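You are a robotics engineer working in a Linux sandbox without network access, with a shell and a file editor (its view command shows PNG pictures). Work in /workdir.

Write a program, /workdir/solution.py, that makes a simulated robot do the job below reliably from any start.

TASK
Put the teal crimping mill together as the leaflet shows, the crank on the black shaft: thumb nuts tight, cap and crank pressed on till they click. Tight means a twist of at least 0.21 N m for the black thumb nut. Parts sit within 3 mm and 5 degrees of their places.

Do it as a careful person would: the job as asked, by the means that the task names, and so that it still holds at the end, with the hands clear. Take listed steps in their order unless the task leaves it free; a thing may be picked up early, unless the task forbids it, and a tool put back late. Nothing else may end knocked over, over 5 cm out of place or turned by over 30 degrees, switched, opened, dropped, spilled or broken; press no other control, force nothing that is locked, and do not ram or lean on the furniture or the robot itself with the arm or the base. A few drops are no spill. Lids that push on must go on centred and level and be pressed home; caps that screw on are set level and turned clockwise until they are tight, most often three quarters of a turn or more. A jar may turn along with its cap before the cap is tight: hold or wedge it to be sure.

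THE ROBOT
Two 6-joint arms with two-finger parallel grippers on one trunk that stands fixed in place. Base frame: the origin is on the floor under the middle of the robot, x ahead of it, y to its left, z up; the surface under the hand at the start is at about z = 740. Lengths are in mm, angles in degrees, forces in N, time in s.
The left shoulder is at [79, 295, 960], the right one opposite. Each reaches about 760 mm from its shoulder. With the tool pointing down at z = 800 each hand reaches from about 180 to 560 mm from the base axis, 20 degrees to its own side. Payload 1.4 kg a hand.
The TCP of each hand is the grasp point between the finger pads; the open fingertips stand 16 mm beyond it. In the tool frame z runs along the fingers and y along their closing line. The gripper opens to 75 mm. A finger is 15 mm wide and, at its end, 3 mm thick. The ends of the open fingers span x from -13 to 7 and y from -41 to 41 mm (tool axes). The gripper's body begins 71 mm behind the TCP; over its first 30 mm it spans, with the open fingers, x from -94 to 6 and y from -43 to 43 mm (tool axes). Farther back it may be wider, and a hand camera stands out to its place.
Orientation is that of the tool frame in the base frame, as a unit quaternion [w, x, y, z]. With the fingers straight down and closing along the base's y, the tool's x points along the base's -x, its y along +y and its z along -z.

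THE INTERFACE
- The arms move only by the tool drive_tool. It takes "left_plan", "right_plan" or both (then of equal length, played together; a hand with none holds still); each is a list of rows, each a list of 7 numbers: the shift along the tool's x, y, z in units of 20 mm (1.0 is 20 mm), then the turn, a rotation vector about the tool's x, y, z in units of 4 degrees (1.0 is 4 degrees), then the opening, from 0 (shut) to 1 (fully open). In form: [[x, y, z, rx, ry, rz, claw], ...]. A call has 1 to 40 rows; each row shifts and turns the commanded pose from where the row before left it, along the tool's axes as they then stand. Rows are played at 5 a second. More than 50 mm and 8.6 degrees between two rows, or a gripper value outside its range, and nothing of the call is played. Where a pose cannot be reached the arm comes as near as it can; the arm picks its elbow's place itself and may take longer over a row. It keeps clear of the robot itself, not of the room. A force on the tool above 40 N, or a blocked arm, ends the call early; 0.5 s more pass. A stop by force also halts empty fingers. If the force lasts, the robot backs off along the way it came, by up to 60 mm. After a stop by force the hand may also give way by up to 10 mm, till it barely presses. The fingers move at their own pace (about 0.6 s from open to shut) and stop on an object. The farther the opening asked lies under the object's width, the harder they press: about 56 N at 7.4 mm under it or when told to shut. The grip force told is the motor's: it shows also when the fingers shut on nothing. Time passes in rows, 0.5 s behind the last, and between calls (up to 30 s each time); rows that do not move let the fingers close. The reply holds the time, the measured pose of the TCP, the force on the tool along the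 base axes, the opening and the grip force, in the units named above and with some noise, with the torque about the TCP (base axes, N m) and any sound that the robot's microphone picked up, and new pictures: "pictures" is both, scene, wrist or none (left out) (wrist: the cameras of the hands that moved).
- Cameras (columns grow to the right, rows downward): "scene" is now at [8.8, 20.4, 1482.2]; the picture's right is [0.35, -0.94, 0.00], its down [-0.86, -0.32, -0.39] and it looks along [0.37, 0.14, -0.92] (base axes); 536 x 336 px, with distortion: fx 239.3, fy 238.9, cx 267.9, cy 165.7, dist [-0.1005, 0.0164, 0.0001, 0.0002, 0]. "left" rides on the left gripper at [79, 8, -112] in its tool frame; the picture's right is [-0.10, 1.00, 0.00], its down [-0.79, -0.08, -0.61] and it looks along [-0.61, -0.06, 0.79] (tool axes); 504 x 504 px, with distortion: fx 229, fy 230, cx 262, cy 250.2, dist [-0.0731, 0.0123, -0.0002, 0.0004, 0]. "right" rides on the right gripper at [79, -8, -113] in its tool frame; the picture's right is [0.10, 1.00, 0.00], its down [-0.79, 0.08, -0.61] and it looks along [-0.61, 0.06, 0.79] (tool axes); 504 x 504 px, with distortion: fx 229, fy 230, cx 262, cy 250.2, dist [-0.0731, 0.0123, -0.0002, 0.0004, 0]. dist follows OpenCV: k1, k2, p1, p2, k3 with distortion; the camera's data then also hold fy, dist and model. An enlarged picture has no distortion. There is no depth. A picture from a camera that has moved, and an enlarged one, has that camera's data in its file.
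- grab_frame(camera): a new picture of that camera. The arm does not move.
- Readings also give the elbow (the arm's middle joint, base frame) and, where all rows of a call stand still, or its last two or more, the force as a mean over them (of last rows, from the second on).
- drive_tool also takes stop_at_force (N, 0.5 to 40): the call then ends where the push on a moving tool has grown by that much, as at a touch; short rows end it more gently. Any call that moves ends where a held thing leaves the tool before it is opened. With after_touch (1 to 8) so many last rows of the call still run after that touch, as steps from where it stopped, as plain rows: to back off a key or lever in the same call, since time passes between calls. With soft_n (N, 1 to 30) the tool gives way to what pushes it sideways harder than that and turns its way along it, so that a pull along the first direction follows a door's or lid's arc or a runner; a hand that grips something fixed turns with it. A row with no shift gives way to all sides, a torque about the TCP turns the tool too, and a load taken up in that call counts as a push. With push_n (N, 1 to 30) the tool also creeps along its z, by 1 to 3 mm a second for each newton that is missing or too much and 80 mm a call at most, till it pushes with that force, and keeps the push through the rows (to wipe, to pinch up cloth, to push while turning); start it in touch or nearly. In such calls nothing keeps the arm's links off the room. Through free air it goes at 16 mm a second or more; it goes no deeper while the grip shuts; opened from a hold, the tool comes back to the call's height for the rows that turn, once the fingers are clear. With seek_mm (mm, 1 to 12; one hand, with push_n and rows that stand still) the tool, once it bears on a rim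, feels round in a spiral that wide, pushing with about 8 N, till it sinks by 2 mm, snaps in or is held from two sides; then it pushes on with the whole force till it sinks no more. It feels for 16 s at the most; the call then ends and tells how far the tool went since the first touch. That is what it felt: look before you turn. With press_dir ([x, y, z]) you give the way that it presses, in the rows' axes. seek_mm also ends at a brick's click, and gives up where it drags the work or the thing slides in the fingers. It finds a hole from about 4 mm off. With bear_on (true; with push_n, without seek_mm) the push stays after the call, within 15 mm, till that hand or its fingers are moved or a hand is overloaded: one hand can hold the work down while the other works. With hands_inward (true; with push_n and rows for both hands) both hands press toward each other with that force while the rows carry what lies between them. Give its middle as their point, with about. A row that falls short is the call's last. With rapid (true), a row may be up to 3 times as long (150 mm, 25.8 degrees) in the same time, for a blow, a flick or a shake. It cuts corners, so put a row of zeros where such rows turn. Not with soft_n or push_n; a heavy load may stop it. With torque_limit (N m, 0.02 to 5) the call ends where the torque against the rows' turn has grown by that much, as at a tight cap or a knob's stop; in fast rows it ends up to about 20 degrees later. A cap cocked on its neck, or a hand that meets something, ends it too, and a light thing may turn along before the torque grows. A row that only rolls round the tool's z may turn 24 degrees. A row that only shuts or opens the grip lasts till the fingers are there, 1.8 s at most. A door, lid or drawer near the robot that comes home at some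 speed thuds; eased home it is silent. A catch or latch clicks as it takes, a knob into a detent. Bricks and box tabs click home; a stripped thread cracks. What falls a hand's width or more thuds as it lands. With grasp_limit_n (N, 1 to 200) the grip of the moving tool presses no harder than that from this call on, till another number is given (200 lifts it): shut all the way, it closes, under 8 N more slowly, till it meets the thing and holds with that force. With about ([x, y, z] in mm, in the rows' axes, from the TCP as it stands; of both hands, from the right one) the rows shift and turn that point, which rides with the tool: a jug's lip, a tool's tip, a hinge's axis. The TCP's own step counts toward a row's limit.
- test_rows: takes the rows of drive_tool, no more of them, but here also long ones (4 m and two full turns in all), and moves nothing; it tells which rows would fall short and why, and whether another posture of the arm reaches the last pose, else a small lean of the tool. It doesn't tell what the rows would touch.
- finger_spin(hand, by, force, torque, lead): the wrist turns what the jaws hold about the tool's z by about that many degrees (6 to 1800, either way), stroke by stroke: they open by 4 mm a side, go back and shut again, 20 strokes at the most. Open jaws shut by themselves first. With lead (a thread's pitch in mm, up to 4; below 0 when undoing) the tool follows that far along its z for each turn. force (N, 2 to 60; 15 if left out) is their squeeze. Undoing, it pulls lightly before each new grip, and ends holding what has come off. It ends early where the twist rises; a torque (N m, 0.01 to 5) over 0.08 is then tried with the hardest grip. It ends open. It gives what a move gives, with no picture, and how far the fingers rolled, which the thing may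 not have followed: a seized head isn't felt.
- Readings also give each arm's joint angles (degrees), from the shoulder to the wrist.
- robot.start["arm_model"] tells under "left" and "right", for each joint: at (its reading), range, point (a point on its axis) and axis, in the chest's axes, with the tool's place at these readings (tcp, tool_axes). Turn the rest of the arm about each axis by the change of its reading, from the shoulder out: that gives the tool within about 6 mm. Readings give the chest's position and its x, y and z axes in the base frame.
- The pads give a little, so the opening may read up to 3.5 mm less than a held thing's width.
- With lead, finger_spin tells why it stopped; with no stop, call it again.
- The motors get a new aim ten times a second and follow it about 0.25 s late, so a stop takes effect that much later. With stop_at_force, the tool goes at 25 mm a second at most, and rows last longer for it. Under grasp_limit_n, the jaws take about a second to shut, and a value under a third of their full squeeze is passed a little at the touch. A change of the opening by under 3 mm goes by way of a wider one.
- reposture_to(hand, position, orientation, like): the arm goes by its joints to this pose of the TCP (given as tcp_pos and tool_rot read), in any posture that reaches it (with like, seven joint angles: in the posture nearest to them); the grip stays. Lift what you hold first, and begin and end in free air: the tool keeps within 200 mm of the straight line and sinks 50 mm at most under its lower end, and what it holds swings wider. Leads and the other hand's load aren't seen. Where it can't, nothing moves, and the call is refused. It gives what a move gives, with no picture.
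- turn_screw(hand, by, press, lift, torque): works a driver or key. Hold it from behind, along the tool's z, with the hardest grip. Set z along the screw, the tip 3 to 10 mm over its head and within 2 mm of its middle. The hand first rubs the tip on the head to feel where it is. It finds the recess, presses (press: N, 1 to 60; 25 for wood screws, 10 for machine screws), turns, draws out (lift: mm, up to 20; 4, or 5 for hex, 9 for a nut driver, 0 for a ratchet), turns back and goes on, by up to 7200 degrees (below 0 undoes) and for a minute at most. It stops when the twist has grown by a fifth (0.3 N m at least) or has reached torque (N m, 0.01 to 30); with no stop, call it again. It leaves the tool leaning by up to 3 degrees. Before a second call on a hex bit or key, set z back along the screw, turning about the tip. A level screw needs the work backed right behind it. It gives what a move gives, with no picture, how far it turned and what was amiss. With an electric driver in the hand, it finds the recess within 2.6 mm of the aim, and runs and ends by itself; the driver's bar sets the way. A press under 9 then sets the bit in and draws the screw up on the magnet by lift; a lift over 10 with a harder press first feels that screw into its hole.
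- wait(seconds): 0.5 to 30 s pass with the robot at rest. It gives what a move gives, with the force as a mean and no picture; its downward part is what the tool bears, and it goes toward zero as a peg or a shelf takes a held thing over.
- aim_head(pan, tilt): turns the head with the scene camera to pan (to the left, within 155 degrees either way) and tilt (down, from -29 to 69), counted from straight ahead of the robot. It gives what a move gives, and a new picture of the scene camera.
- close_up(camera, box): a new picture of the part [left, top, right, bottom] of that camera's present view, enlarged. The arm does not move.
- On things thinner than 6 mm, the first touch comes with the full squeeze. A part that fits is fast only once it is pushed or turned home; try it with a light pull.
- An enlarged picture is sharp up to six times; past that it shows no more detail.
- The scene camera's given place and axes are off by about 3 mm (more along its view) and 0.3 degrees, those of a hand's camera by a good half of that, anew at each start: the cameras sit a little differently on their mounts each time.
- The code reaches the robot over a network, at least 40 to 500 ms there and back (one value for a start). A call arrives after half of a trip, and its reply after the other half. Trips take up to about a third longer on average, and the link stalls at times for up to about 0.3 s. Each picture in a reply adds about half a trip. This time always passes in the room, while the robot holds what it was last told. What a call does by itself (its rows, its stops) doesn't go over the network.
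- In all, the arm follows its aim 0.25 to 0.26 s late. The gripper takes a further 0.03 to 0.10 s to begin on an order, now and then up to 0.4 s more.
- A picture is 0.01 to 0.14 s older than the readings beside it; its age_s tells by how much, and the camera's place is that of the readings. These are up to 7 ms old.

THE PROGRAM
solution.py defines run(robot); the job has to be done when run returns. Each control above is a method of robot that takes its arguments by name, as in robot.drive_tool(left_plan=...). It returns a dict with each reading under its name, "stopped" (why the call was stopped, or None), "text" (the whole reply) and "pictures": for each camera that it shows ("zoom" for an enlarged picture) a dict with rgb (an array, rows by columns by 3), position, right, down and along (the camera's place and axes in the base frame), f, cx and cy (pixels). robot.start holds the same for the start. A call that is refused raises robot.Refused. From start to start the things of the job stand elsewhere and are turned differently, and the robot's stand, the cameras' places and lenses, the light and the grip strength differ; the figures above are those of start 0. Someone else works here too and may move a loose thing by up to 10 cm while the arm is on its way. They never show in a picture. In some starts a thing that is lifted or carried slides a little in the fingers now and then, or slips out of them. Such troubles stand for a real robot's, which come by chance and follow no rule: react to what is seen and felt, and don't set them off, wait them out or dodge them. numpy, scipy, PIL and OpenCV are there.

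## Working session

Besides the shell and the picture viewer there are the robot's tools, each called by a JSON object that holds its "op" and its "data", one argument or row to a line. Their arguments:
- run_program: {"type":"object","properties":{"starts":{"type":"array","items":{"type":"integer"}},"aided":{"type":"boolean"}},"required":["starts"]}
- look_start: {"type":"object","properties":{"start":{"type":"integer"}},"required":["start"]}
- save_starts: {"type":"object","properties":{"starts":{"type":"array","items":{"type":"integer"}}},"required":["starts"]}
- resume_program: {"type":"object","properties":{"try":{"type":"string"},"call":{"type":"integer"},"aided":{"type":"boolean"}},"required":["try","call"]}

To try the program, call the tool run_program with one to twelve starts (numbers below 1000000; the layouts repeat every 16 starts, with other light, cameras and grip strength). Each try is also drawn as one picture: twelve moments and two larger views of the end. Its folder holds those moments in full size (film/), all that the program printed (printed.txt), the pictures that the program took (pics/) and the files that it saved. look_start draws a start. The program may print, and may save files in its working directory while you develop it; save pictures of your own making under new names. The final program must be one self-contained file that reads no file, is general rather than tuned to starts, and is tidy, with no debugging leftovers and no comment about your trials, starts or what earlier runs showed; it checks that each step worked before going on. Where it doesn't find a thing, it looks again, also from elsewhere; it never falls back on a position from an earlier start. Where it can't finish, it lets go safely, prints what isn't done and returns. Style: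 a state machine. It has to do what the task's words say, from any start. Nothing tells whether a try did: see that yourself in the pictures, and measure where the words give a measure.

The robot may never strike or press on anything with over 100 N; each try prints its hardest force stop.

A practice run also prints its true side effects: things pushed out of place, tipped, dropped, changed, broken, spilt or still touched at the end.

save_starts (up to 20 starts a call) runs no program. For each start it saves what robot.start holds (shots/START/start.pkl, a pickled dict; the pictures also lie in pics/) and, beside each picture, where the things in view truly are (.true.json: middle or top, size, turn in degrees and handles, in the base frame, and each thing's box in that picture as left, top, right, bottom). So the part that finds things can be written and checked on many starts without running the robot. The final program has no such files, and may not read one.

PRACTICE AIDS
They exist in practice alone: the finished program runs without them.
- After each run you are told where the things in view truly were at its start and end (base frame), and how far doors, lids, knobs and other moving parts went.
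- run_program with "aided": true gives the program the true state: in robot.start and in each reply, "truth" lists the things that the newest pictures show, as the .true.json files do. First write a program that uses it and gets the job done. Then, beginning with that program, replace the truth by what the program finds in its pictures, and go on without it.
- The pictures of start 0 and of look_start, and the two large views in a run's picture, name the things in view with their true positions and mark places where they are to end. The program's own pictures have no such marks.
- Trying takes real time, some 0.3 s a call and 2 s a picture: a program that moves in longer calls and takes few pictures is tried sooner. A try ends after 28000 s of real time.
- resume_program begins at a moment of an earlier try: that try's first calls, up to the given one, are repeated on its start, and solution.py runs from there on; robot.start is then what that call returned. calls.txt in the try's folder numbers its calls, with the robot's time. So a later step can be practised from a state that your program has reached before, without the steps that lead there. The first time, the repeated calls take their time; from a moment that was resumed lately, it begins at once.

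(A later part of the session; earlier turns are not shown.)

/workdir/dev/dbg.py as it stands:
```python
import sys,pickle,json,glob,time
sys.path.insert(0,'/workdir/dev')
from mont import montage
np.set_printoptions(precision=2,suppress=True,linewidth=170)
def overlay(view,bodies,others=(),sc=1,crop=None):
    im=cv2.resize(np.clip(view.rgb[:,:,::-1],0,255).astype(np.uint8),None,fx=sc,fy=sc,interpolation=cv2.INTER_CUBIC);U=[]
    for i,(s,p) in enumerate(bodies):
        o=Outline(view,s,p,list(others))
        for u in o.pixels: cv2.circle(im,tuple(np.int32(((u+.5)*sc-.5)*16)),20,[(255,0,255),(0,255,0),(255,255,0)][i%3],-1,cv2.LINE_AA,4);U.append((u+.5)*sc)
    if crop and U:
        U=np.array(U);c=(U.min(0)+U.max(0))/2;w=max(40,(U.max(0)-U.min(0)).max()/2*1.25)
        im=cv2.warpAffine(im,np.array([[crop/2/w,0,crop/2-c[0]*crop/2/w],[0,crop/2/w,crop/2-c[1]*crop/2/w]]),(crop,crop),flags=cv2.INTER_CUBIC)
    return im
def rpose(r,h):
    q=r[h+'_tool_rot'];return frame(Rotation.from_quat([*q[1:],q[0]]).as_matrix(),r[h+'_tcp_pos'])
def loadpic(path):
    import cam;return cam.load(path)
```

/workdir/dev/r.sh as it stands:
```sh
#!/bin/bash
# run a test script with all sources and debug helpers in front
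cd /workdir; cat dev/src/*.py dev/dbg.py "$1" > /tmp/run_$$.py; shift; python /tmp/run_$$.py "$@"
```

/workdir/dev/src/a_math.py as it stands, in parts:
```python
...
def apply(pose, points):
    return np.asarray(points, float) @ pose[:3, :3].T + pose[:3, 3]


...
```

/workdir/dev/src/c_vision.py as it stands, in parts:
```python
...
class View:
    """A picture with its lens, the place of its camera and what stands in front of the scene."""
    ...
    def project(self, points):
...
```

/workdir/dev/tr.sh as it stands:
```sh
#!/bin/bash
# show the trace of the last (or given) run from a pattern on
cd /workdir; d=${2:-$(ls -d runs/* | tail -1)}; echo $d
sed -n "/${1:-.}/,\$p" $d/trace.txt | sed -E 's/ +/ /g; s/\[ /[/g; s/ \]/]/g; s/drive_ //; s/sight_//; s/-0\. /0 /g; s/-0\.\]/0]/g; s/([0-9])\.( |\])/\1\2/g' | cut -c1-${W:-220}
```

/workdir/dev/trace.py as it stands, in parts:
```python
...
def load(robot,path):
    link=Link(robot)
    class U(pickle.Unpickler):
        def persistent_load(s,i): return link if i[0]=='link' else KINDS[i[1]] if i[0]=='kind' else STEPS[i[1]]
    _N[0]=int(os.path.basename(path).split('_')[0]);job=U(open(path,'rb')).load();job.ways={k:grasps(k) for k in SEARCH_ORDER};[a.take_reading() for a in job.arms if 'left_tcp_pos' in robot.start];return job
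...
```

{"op": "resume_program", "data": {
  "try": "runs/016_start1",
  "call": 13
}}

```text
start 1: the program ran to its end; ended at 70 s after 33 calls; force stops 0; side effects: none; picture: runs/021_start1/film.png
truly, at the start (base frame, mm): brass bush middle [375.0, 348.0, 749.0], turned 104.0 degrees; silver shafted roller middle [279.0, 211.0, 754.0], turned 151.0 degrees; nylon gear middle [312.0, -57.0, 748.0], turned 68.0 degrees; brass bush middle [593.0, 41.0, 749.0], turned 128.0 degrees; black shafted roller middle [523.0, 290.0, 808.0], turned -64.0 degrees; nylon gear middle [421.0, -97.0, 748.0], turned -76.0 degrees; bridge bar middle [546.0, -179.0, 762.0], turned -97.0 degrees; black thumb nut middle [309.0, 82.0, 748.0], turned 67.0 degrees; black thumb nut middle [388.0, 51.0, 748.0], turned 175.0 degrees; red shaft cap middle [401.0, 125.0, 746.0], turned 85.0 degrees; red crank middle [302.0, -197.0, 749.0], turned -1.0 degrees; roller block middle [538.0, 258.0, 753.0], turned -64.0 degrees; parts board middle [520.0, -175.0, 752.0], turned -97.0 degrees; pink crepe daisy middle [463.0, 460.0, 781.0], turned -90.0 degrees; large petal middle [354.0, -410.0, 767.0], turned 0.0 degrees; name plate middle [348.0, 515.0, 769.0], turned -90.0 degrees
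truly, at the end (base frame, mm): silver shafted roller middle [279.0, 211.0, 754.0], turned 151.0 degrees; nylon gear middle [312.0, -57.0, 748.0], turned 68.0 degrees; brass bush middle [593.0, 41.0, 749.0], turned 128.0 degrees; black shafted roller middle [523.0, 290.0, 808.0], turned -64.0 degrees; nylon gear middle [421.0, -97.0, 748.0], turned -76.0 degrees; bridge bar middle [546.0, -179.0, 762.0], turned -97.0 degrees; black thumb nut middle [309.0, 82.0, 748.0], turned 67.0 degrees; black thumb nut middle [388.0, 51.0, 748.0], turned 175.0 degrees; red shaft cap middle [401.0, 125.0, 746.0], turned 85.0 degrees; red crank middle [302.0, -197.0, 749.0], turned -1.0 degrees; parts board middle [520.0, -175.0, 752.0], turned -97.0 degrees; roller block middle [538.0, 258.0, 753.0], turned -64.0 degrees; large petal middle [354.0, -480.0, 767.0], turned 0.0 degrees; large petal middle [354.0, -550.0, 767.0], turned 0.0 degrees; petal drying bar middle [323.0, -515.0, 750.0], turned -90.0 degrees; large petal middle [354.0, -410.0, 767.0], turned 0.0 degrees
```

```bash
cd /workdir; dev/tr.sh | grep -E "Error|Trouble"; cat > /tmp/t.py <<'E'
L=pickle.load(open('runs/021_start1/L.pkl','rb'))
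print({k:v for k,v in L[0][0][0].items() if k!='rgb'});print({k:v for k,v in L[0][0][1].items() if k!='rgb'})
def pairs(w,zv):
    u=np.stack(np.meshgrid(np.arange(504),np.arange(504)),-1).astype(float)
    P=apply(w.pose,np.dstack([(u-zv.centre)/zv.focal,np.ones((504,504))])*100);m=w.project(P).astype(np.float32);k=zv.focal[0]/w.focal[0]
    a=cv2.GaussianBlur(cv2.remap(w.rgb.mean(-1),m,None,cv2.INTER_CUBIC),(0,0),k*.8);b=cv2.GaussianBlur(zv.rgb.mean(-1),(0,0),k*1.0)
    b=np.interp(b,np.quantile(b,np.linspace(0,1,30)),np.quantile(a,np.linspace(0,1,30)))
    a8,b8=np.uint8(a),np.uint8(b)
    p=cv2.goodFeaturesToTrack(b8,80,.08,15,blockSize=int(5*k));p=p[(abs(p[:,0]-252)<220).all(1)]
    q,st,_=cv2.calcOpticalFlowPyrLK(b8,a8,p,None,winSize=(int(13*k),)*2,maxLevel=1)
    f=lambda x:cv2.remap(m,x,None,cv2.INTER_LINEAR)[:,0]
    return f(p),(q-p)[:,0]/k
for i,j,nm in ((0,1,'wide vs z1'),(0,None,'wide vs tiles'),(1,None,'z1 vs tiles')):
    X=[];D=[]
    for P,*_ in L:
        for z in ([P[j]] if j else P[2:]):
            try: x,d=pairs(View(P[i]),View(z))
            except Exception as e: continue
            X.append((x-View(P[i]).centre)/View(P[i]).focal*229);D.append(d*229/P[i]['f'])
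    X=np.vstack(X);D=np.vstack(D);A=np.c_[np.ones(len(X)),X/100];w=np.ones(len(X))
    for _ in range(10):
        c=np.linalg.lstsq(A*w[:,None],D*w[:,None],rcond=None)[0];r=np.linalg.norm(D-A@c,axis=1);w=1/(1+(r/.15)**2)
    print(nm,len(X),'shift',c[0],'per100px',c[1:].ravel(),'res',np.median(r))
E
dev/r.sh /tmp/t.py
```

```text
{'position': array([378.4,  50.5, 982.6]), 'right': array([ 0.08,  1.  , -0.06]), 'down': array([ 0.79, -0.03,  0.62]), 'along': array([ 0.61, -0.09, -0.79]), 'f': 229.0, 'cx': 262.0, 'cy': 250.2, 'fy': 230.0, 'dist': array([-0.07,  0.01, -0.  ,  0.  ,  0.  ]), 'model': 'radial', 'age_s': 0.033}
{'position': array([378.4,  50.5, 982.6]), 'right': array([ 0.08,  1.  , -0.06]), 'down': array([ 0.79, -0.03,  0.62]), 'along': array([ 0.61, -0.09, -0.79]), 'f': 522.3, 'cx': 240.3, 'cy': 374.9, 'age_s': 0.03}
wide vs z1 182 shift [-0.31 -0.25] per100px [-0.05 -0.02  0.03  0.04] res 0.16874005980266188
wide vs tiles 361 shift [-0.39 -0.39] per100px [-0.08  0.02  0.05  0.11] res 0.24588185626624667
z1 vs tiles 366 shift [-0.07 -0.11] per100px [-0.02  0.01  0.01 -0.  ] res 0.079996823289534
```

```bash
cd /workdir; ls; ls dev dev/src; wc -l dev/src/*.py
```

```text
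__pycache__
dev
pics
runs
shots
solution.py
start0
dev:
base0.py
base1.py
base2.py
cam.py
dbg.py
dbgmk.sh
errmodel.py
exp_tilt.py
explore_probe.py
explore_survey.py
fit0.py
geo_mill.py
mk.sh
mock.py
mont.py
pk.py
r.sh
shapefit.py
src
sub.py
t2.py
t_plan.py
t_stitch.py
t_survey.py
tr.sh
trace.py

dev/src:
a_math.py
b_kin.py
c_vision.py
d_parts.py
e_survey.py
f_arm.py
g_plan.py
h_job.py
   91 dev/src/a_math.py
   67 dev/src/b_kin.py
  364 dev/src/c_vision.py
   91 dev/src/d_parts.py
  139 dev/src/e_survey.py
  263 dev/src/f_arm.py
  196 dev/src/g_plan.py
  321 dev/src/h_job.py
 1532 total
```

```bash
cd /workdir; cat dev/src/a_math.py dev/src/b_kin.py dev/src/c_vision.py
```

```text
"""Assemble the teal crimping mill with two arms, guided by the head and hand cameras."""
import math

import cv2
import numpy as np
from scipy.ndimage import gaussian_filter1d
from scipy.spatial.transform import Rotation

# ---------------------------------------------------------------- geometry

BENCH = 740.0
UP = np.array([0.0, 0.0, 1.0])


def unit(v):
    v = np.asarray(v, float)
    return v / (np.linalg.norm(v, axis=-1, keepdims=True) + 1e-12)


def frame(rot=None, pos=(0, 0, 0)):
    pose = np.eye(4)
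    if rot is not None:
        pose[:3, :3] = rot
    pose[:3, 3] = pos
    return pose


def shift(x=0.0, y=0.0, z=0.0):
    return frame(None, (x, y, z))


def rotation(vec):
    """Rotation matrix of a rotation vector given in degrees."""
    return cv2.Rodrigues(np.radians(np.asarray(vec, float)))[0]


def turn(x=0.0, y=0.0, z=0.0):
    return frame(rotation((x, y, z)))


def rotvec(rot):
    return Rotation.from_matrix(rot[:3, :3]).as_rotvec(degrees=True)


def inverse(pose):
    return frame(pose[:3, :3].T, -pose[:3, :3].T @ pose[:3, 3])


def apply(pose, points):
    return np.asarray(points, float) @ pose[:3, :3].T + pose[:3, 3]


def nudged(pose, step):
    """The pose shifted by step[:3] and turned about its own origin by step[3:], in the outer axes."""
    return frame(rotation(step[3:6]) @ pose[:3, :3], pose[:3, 3] + step[:3])


def difference(a, b):
    """The step that takes pose b to pose a."""
    return np.r_[a[:3, 3] - b[:3, 3], rotvec(a[:3, :3] @ b[:3, :3].T)]


def steps(a, b, length, degrees):
    """Poses from after a up to b, no farther apart than the length and the degrees."""
    step = difference(b, a)
    count = int(max(np.linalg.norm(step[:3]) / length, np.linalg.norm(step[3:]) / degrees)) + 1
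    return [nudged(a, step * (k + 1) / count) for k in range(count)]


def nearest_rotation(matrix):
    u, _, v = np.linalg.svd(matrix)
    return u @ v


def angle(a, b):
    return math.degrees(math.acos(np.clip(unit(a) @ unit(b), -1, 1)))


def heading(vec):
    return math.degrees(math.atan2(vec[1], vec[0]))


def wrap(degrees):
    return (degrees + 180) % 360 - 180


def tool_pose(pos, yaw=0.0, tilt=0.0):
    """Fingers down, leaning by tilt toward the heading yaw, with the closing line level."""
    return shift(*pos) @ turn(z=yaw) @ turn(y=180 - tilt)


# -------------------------------------------------------------- kinematics

class Kinematics:
    """Closed-form model of one arm: swing, shoulder, elbow, wrist pitch, wrist yaw, roll."""

    JOINTS = [0, 1, 3, 4, 5, 6]
    STRAIGHT = np.array([0, 0, 90, 0, 90, 0.0])

    def __init__(self, model, chest):
        self.points = apply(chest, np.array(model["point"])[self.JOINTS])
        self.axes = unit(np.array(model["axis"])[self.JOINTS]) @ chest[:3, :3].T
        self.at = np.array(model["at"])[self.JOINTS]
        self.tool = chest @ frame(nearest_rotation(np.array(model["tool_axes"]).T), model["tcp"])
        self.low, self.high = np.array(model["range"])[self.JOINTS].T
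        tool, axes, points = self.chain(self.STRAIGHT)
        self.side = -np.sign(axes[0][2])
        self.base = np.r_[points[0][:2], points[1][2]]
        self.offset = points[1][0] - points[0][0]
        self.upper = points[2][2] - points[1][2]
        self.fore = (points[3] - points[2])[[0, 2]]
        self.link = points[4][0] - points[3][0]
        self.wrist = apply(inverse(tool), [points[4][0], points[5][1], points[5][2]])

    def chain(self, q):
        """Tool pose, joint axes and a point on each axis."""
        rot, pos, axes, points = np.eye(3), np.zeros(3), [], []
        for point, axis, change in zip(self.points, self.axes, q - self.at):
            axes.append(rot @ axis)
            points.append(rot @ point + pos)
            step = rotation(axis * change)
            pos = pos + rot @ (point - step @ point)
            rot = rot @ step
        return frame(rot, pos) @ self.tool, np.array(axes), np.array(points)

    def forward(self, q):
        return self.chain(q)[0]

    def solve(self, poses):
        """Joint angles for tool poses, with the elbow and wrist-pitch points; NaN out of reach."""
        x, z = poses[..., :3, 0], poses[..., :3, 2]
        wrist = poses[..., :3, :3] @ self.wrist + poses[..., :3, 3] - self.base
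        swing = np.arctan2(wrist[..., 1], wrist[..., 0])
        out = np.stack([np.cos(swing), np.sin(swing), 0 * swing], -1)
        across = np.cross(UP, out)
        pitch = np.arctan2(-z[..., 2], (z * out).sum(-1))
        yaw = np.arcsin(np.clip((z * across).sum(-1), -1, 1))
        normal = np.sin(pitch)[..., None] * out + np.cos(pitch)[..., None] * UP
        roll = np.arctan2((np.cross(-normal, x) * z).sum(-1), -(normal * x).sum(-1))
        r = np.hypot(wrist[..., 0], wrist[..., 1]) - self.offset - self.link * np.cos(pitch)
        h = wrist[..., 2] + self.link * np.sin(pitch)
        span, fore = np.hypot(r, h), np.hypot(*self.fore)
        with np.errstate(invalid="ignore"):
            lean = np.arctan2(r, h) - np.arccos((span ** 2 + self.upper ** 2 - fore ** 2) / (2 * span * self.upper))
        er, eh = self.upper * np.sin(lean), self.upper * np.cos(lean)
        dip = np.arctan2(eh - h, r - er) + math.atan2(self.fore[1], self.fore[0])
        q = np.stack([-self.side * swing, lean, dip - lean, pitch - dip, self.side * yaw, -self.side * roll], -1)
        elbow = self.base + out * (er + self.offset)[..., None] + UP * eh[..., None]
        knuckle = self.base + out * (r + self.offset)[..., None] + UP * h[..., None]
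        return np.degrees(q) + self.STRAIGHT, elbow, knuckle

    def margin(self, q):
        """Degrees left to the nearest end of a joint or to the stretched elbow."""
        room = np.minimum(q - self.low, self.high - q)
        room[..., 2] = np.minimum(room[..., 2], (q[..., 2] - 22) / 2)
        return np.nan_to_num(room.min(-1), nan=-99)


# ------------------------------------------------------------------ shapes

def segment(a, b, outward, count):
    """Rows of point, tangent and outward direction along a straight edge."""
    a, b = np.asarray(a, float), np.asarray(b, float)
    along = (np.arange(count) + 0.5)[:, None] / count
    return np.c_[a + (b - a) * along, np.tile(np.r_[unit(b - a), outward], (count, 1))]


def circle(centre, radius, count):
    turns = (np.arange(count) + 0.5) * 2 * np.pi / count
    out = np.c_[np.cos(turns), np.sin(turns), 0 * turns]
    return np.c_[np.asarray(centre) + radius * out, np.cross(UP, out), out]


class Drum:
    """An upright cylinder or blunt cone; slack tells how far its true outline strays, in mm."""

    def __init__(self, paint, radius, low, high, at=(0, 0), top=None, slack=0.0, rims=(True, True)):
        self.paint, self.low, self.high, self.slack, self.rims = paint, low, high, slack, rims
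        self.radii = (radius, radius if top is None else top)
        self.at = np.array(at, float)
        levels = np.linspace(low, high, int(4 + (high - low) / 10))[1:-1]
        self.core = np.vstack([circle([*at, z], 0.7 * min(self.radii), 6)[:, :3] for z in levels])

    def edges(self, eye):
        rows = []
        toward = eye[:2] - self.at
        for radius, z, shown in zip(self.radii, (self.low, self.high), self.rims):
            if shown:
                rows.append(circle([*self.at, z], radius, int(12 + 1.4 * radius)))
        spread = math.acos(min(1, np.mean(self.radii) / np.linalg.norm(toward)))
        for side in (-1, 1):
            bearing = math.atan2(toward[1], toward[0]) + side * spread
            out = np.array([math.cos(bearing), math.sin(bearing), 0])
            ends = [np.r_[self.at, z] + out * r for r, z in zip(self.radii, (self.low, self.high))]
            rows.append(segment(*ends, out, int(2 + (self.high - self.low) / 5)))
        return np.vstack(rows)

    def hides(self, points, eye):
        ray, start = eye - points, points[:, :2] - self.at
        a, b = (ray[:, :2] ** 2).sum(1) + 1e-12, (start * ray[:, :2]).sum(1)
        root = b * b - a * ((start ** 2).sum(1) - (min(self.radii) - 0.1) ** 2)
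        half = np.sqrt(np.maximum(root, 0))
        lid = (np.array([[self.low + 0.1], [self.high - 0.1]]) - points[:, 2]) / (ray[:, 2] + 1e-9)
        enter = np.maximum(np.maximum((-b - half) / a, lid.min(0)), 0)
        return (root > 0) & (enter < np.minimum(np.minimum((half - b) / a, lid.max(0)), 1))

    def distance(self, points):
        side = np.linalg.norm(points[..., :2] - self.at, axis=-1) - max(self.radii) - self.slack
        lid = np.maximum(self.low - points[..., 2], points[..., 2] - self.high)
        return np.minimum(np.maximum(side, lid), 0) + np.hypot(np.maximum(side, 0), np.maximum(lid, 0))


class Bore:
    """The rim of a hole in a face that looks up (facing 1) or down (facing -1)."""

    slack, core = 0.0, np.zeros((0, 3))

    def __init__(self, paint, radius, z, at=(0, 0), facing=1):
        self.paint, self.radius, self.centre, self.facing = paint, radius, np.r_[at, z], facing

    def edges(self, eye):
        rows = circle(self.centre, self.radius, int(12 + 1.4 * self.radius))
        rows[:, 6:] *= -1
        return rows if (eye[2] - self.centre[2]) * self.facing > 0 else rows[:0]

    def hides(self, points, eye):
        return np.zeros(len(points), bool)

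    def distance(self, points):
        return np.full(points.shape[:-1], np.inf)


class Wire(Bore):
    """A straight edge alone, with the way out of the material."""

    def __init__(self, paint, start, end, outward, count):
        self.paint, self.rows = paint, segment(start, end, unit(outward), count)

    def edges(self, eye):
        return self.rows


class Convex:
    """The points that lie behind every one of the planes; used to tell what is hidden."""

    def __init__(self, normals, offsets):
        self.normals, self.offsets = np.asarray(normals, float), np.asarray(offsets, float)

    def hides(self, points, eye):
        depth = self.offsets - 0.1 - points @ self.normals.T
        rate = (eye - points) @ self.normals.T + 1e-9
        enter = np.where(rate < 0, depth / rate, 0).max(1)
        return np.maximum(enter, 0) < np.where(rate > 0, depth / rate, 1).min(1)


class Block(Convex):
    """A box; its edges are left out within trim of the corners."""

    def __init__(self, paint, low, high, trim=1.0, slack=0.0):
        self.paint, self.trim, self.slack = paint, trim, slack
        self.low, self.high = np.array(low, float), np.array(high, float)
        super().__init__(np.r_[np.eye(3), -np.eye(3)], np.r_[self.high, -self.low])
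        ticks = [np.linspace(a + 2, b - 2, int(1 + (b - a) / 12)) for a, b in zip(low[:2], high[:2])]
        self.core = np.array([(x, y, (low[2] + high[2]) / 2) for x in ticks[0] for y in ticks[1]])

    def edges(self, eye):
        rows, middle, half = [], (self.low + self.high) / 2, (self.high - self.low) / 2
        for axis in np.flatnonzero(half > self.trim + 2):
            for signs in ((1, 1), (1, -1), (-1, 1), (-1, -1)):
                out = np.insert(np.array(signs, float), axis, 0)
                reach = np.eye(3)[axis] * (half[axis] - self.trim)
                centre = middle + out * half
                rows.append(segment(centre - reach, centre + reach, unit(out), int(2 + half[axis] / 4)))
        return np.vstack(rows)

    def distance(self, points):
        gap = np.maximum(self.low - points, points - self.high)
        return np.minimum(gap.max(-1), 0) + np.linalg.norm(np.maximum(gap, 0), axis=-1)


class Moved:
    """A solid at another place in the frame of its body."""

    def __init__(self, solid, offset):
        self.solid, self.offset = solid, np.array(offset, float)
        self.paint, self.slack, self.core = solid.paint, math.hypot(solid.slack, 0.3), solid.core + offset

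    def edges(self, eye):
        return self.solid.edges(eye - self.offset) + np.r_[self.offset, np.zeros(6)]

    def hides(self, points, eye):
        return self.solid.hides(points - self.offset, eye - self.offset)


def hidden(bodies, points, eye):
    """Which points the (solids, pose) bodies hide from the eye."""
    result = np.zeros(len(points), bool)
    for solids, pose in bodies:
        back = inverse(pose)
        local, local_eye = apply(back, points), apply(back, eye)
        for solid in solids:
            result |= solid.hides(local, local_eye)
    return result


# ------------------------------------------------------------------ vision

def ramp(value, zero, one):
    return np.clip((value - zero) / (one - zero), 0, 1)


def paint_map(rgb, paint):
    """How well each colour suits the paint, from 0 to 1."""
    r, g, b = rgb[..., 0] + 3.0, rgb[..., 1] + 3.0, rgb[..., 2] + 3.0
    bright = np.maximum(np.maximum(r, g), b)
    grey = np.minimum(np.minimum(r, g), b) / bright
    if paint == "teal":
        return ramp(np.minimum(g, b) / r, 1.1, 1.35) * ramp(g / b, 0.65, 0.8)
    if paint == "brass":
        return ramp(b / g, 0.56, 0.42) * ramp(g / r, 0.5, 0.6) * ramp(g / r, 2.2, 1.6)
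    if paint == "red":
        return ramp(g / r, 0.54, 0.42) * ramp(b / g, 1.6, 1.3) * ramp(b / g, 0.5, 0.65)
    if paint == "brown":
        return ramp(g / r, 0.38, 0.48) * ramp(g / r, 0.85, 0.7) * ramp(bright, 170, 130) * ramp(b / g, 0.5, 0.65)
    if paint == "wood":
        return ramp(b / r, 0.68, 0.56) * ramp(g / r, 0.55, 0.64) * ramp(g / r, 0.95, 0.87)
    if paint == "black":
        return ramp(bright, 105, 70) * ramp(grey, 0.5, 0.7)
    return ramp(bright, 35, 60) * ramp(grey, 0.45, 0.6)


class View:
    """A picture with its lens, the place of its camera and what stands in front of the scene."""

    def __init__(self, picture):
        self.rgb = picture["rgb"].astype(np.float32)
        self.size = np.array(self.rgb.shape[1::-1])
        self.focal = np.array([picture["f"], picture.get("fy", picture["f"])])
        self.centre = np.array([picture["cx"], picture["cy"]])
        self.dist = np.array(picture.get("dist", np.zeros(5)), float)
        axes = np.array([picture["right"], picture["down"], picture["along"]]).T
        self.pose = frame(nearest_rotation(axes), picture["position"])
        self.screens = []
        self.bare = np.zeros(self.rgb.shape[:2], np.float32)
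        self.masked = np.zeros(self.rgb.shape[:2], bool)
        self.blurs = {}

    @property
    def eye(self):
        return self.pose[:3, 3]

    def project(self, points):
        local = apply(inverse(self.pose), points)
        depth = np.maximum(local[..., 2], 1e-3)
        x, y = local[..., 0] / depth, local[..., 1] / depth
        r, k = np.minimum(x * x + y * y, 4), self.dist
        gain = 1 + r * (k[0] + r * k[1])
        return np.stack([x * gain + 2 * k[2] * x * y + k[3] * (r + 2 * x * x),
                         y * gain + 2 * k[3] * x * y + k[2] * (r + 2 * y * y)], -1) * self.focal + self.centre

    def shows(self, points, bodies=()):
        """Which points lie in the picture with nothing known in front of them."""
        pixels = self.project(points)
        inside = np.clip(pixels, 2, self.size - 3)
        column, row = inside.astype(int).T
        return (inside == pixels).all(1) & ~self.masked[row, column] & ~hidden([*bodies, *self.screens], points, self.eye)

    def sample(self, pixels, blur=0.6):
        blur = round(2 ** (round(2 * math.log2(max(blur, 0.5))) / 2), 2)
        if blur not in self.blurs:
            self.blurs[blur] = cv2.GaussianBlur(self.rgb, (0, 0), blur)
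        return cv2.remap(self.blurs[blur], pixels.astype(np.float32), None, cv2.INTER_LINEAR,
                         borderMode=cv2.BORDER_REPLICATE)


def contrast(a, b):
    """Strength of the edge between two colours, from 0 to 1; hue counts more than shade."""
    step, both = a - b, a + b + 20
    length = np.sqrt(np.einsum("...i,...i", both, both))
    shade = np.einsum("...i,...i", step, both) / length
    hue = np.maximum(np.einsum("...i,...i", step, step) - shade ** 2, 0)
    strength = np.sqrt(0.5 * shade ** 2 + 12 * hue) / (0.29 * length + 15)
    return strength / (strength + 0.3)


class Outline:
    """The visible edge points of a body in a view, and how they move with a small step of the body."""

    def __init__(self, view, solids, pose, others):
        eye = apply(inverse(pose), view.eye)
        rows = [solid.edges(eye) for solid in solids]
        owner = np.concatenate([np.full(len(r), i) for i, r in enumerate(rows)])
        rows = np.vstack(rows)
        points = apply(pose, rows[:, :3])
        keep = view.shows(points, [(solids, pose), *others])
        rows, owner, points = rows[keep], owner[keep], points[keep]
        self.count, self.owner, self.points = len(rows), owner, points
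        self.pixels = view.project(points)
        lever = points - pose[:3, 3]
        moves = [np.tile(e, (self.count, 1)) for e in np.eye(3)]
        moves += [np.cross(e, lever) * math.radians(1) for e in np.eye(3)]
        self.motion = np.stack([(view.project(points + 0.1 * m) - self.pixels) * 10 for m in moves], -1)
        tangent = unit(np.einsum("nij,nj->ni", self.motion[..., :3], rows[:, 3:6] @ pose[:3, :3].T))
        outward = np.einsum("nij,nj->ni", self.motion[..., :3], rows[:, 6:] @ pose[:3, :3].T)
        self.tangent = tangent
        self.normal = tangent[:, ::-1] * [1, -1]
        self.normal *= np.where((self.normal * outward).sum(1) < 0, -1, 1)[:, None]
        self.slope = np.einsum("ni,nij->nj", self.normal, self.motion)
        self.scale = view.focal[0] / np.linalg.norm(points - view.eye, axis=1)
        self.slack = np.array([solids[i].slack for i in owner]) * self.scale
        self.paints = np.array([solids[i].paint for i in owner])

    def suits(self, colours):
        """Weight of edge points, by the colour found just inside them."""
        weight = np.empty(colours.shape[:-1], np.float32)
        for paint in set(self.paints):
            weight[..., self.paints == paint] = paint_map(colours[..., self.paints == paint, :], paint)
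        return 0.15 + 0.85 * weight

    def scores(self, view, steps, reach):
        """Mean edge evidence along the outline for each of the steps."""
        pixels = self.pixels + (steps @ self.motion.reshape(-1, 6).T).reshape(len(steps), -1, 2)
        offset = self.normal * np.hypot(reach, self.slack)[:, None]
        inner, outer = view.sample(pixels - offset, reach / 2), view.sample(pixels + offset, reach / 2)
        deeper = view.sample(pixels - offset - 1.5 * self.normal, reach / 2)
        return (contrast(inner, outer) * self.suits(deeper)).mean(1)

    def snap(self, view, reach):
        """Offset of the nearest clear edge along each normal, in pixels, and its strength."""
        span = reach + self.slack.max(initial=0)
        offsets = np.arange(-math.ceil(span) - 2, math.ceil(span) + 2.1, 0.5)
        pixels = self.pixels + offsets[:, None, None] * self.normal
        profile = sum(view.sample(pixels + k * self.tangent) for k in (-1, 0, 1)) / 3
        gradient = np.linalg.norm(profile[3:-1] - profile[1:-3], axis=-1)
        strength = contrast(profile[:-4], profile[4:]) * self.suits(view.sample(pixels[:-4] - 1.5 * self.normal))
        peak = (gradient[1:-1] >= gradient[2:]) & (gradient[1:-1] >= gradient[:-2])
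        near = np.exp(-0.5 * (offsets[3:-3, None] / (reach + self.slack)) ** 2)
        best, index = np.argmax(strength[1:-1] * peak * near, 0) + 1, np.arange(self.count)
        a, b, c = (gradient[best + k, index] for k in (-1, 0, 1))
        fine = np.clip(0.25 * (a - c) / (a - 2 * b + c - 1e-6), -0.25, 0.25)
        return offsets[2:-2][best] + fine, strength[best, index] * peak[best - 1, index]


def filled(view, solids, pose, steps):
    """For each small step of a body, how well the picture shows its paints where the body would be."""
    points = apply(pose, np.vstack([solid.core for solid in solids]))
    paints = np.concatenate([np.full(len(solid.core), solid.paint) for solid in solids])
    moved = points + steps[:, None, :3] + np.cross(np.radians(steps[:, None, 3:]), points - pose[:3, 3])
    pixels = view.project(moved).astype(np.float32)
    colours, weight = view.sample(pixels, 1.0), 1 - cv2.remap(view.bare, pixels, None, cv2.INTER_NEAREST)
    for paint in set(paints):
        weight[:, paints == paint] *= paint_map(colours[:, paints == paint], paint)
    shown = view.shows(points)
    return (weight * shown).sum(1) / max(shown.sum(), 1)


class Fit:
    """Where a body was seen: pose, what the pictures tell about it, and the share of edges found."""

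    def __init__(self, pose, information=None, support=0.0, count=0):
        self.pose, self.support, self.count = pose, support, count
        self.information = np.zeros((6, 6)) if information is None else information


def spread(*sigmas):
    """Prior of a pose as a matrix whose columns are steps of one standard deviation."""
    return np.diag(np.array(sigmas, float))


def search(view, solids, pose, prior, others, tries):
    """Coarse to fine random search for the step within the prior that lays the outline on edges."""
    random = np.random.default_rng(1)
    size = prior.shape[1]
    mean, root = np.zeros(size), np.eye(size) * 1.3
    for stage in range(9):
        outline = Outline(view, solids, nudged(pose, prior @ mean), others)
        if outline.count < 8:
            break
        stray = math.sqrt(((outline.slope @ prior @ root) ** 2).sum(1).mean())
        if stray < 0.7:
            break
        count = tries if stage == 0 else tries // 3
        draws = random.standard_normal((count, size)) @ root.T
        draws[0] = 0
        reach = np.clip(0.35 * stray, 1.2, max(1.2, 3 * np.median(outline.scale)))
        score = outline.scores(view, draws @ prior.T, reach) - 0.002 * ((mean + draws) ** 2).sum(1)
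        best = draws[np.argsort(-score)[:4 + 3 * size]]
        weight = np.log(len(best) + 0.5) - np.log(np.arange(len(best)) + 1)
        weight /= weight.sum()
        middle = weight @ best
        scatter = (best - middle).T * weight @ (best - middle)
        mean, root = mean + middle, np.linalg.cholesky(1.2 * scatter + 0.1 * root @ root.T)
    return mean


def align(views, solids, pose, prior, others=(), tries=1200):
    """Fit a body's outline to the edges in the views, starting from a pose with a prior."""
    state = search(views[0], solids, pose, prior, others, tries) if tries else np.zeros(prior.shape[1])
    for reach in (3.0, 2.5, 2.0, 1.5, 1.5):
        slopes, offsets, noises, strengths = [], [], [], []
        for view in views:
            outline = Outline(view, solids, nudged(pose, prior @ state), others)
            if outline.count >= 4:
                offset, strength = outline.snap(view, reach)
                slopes.append(outline.slope)
                offsets.append(offset)
                strengths.append(strength)
                noises.append(np.hypot(np.hypot(reach / 4, 0.05 * outline.scale), 0.7 * outline.slack))
        if not slopes:
            return Fit(pose)
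        slope, offset, noise, strength = (np.concatenate(v) for v in (slopes, offsets, noises, strengths))
        step, design = np.zeros(len(state)), slope @ prior
        for _ in range(4):
            miss = (offset - design @ step) / noise
            weight = 0.25 * ramp(strength, 0.08, 0.4) / noise ** 2 / (1 + miss ** 2 / 2)
            step = np.linalg.solve(design.T * weight @ design + np.eye(len(state)),
                                   design.T @ (weight * offset) - state)
        state = state + step
    found = (np.abs(miss) < 2) & (strength > 0.15)
    return Fit(nudged(pose, prior @ state), slope.T * weight @ slope, found.mean(), len(found))
```

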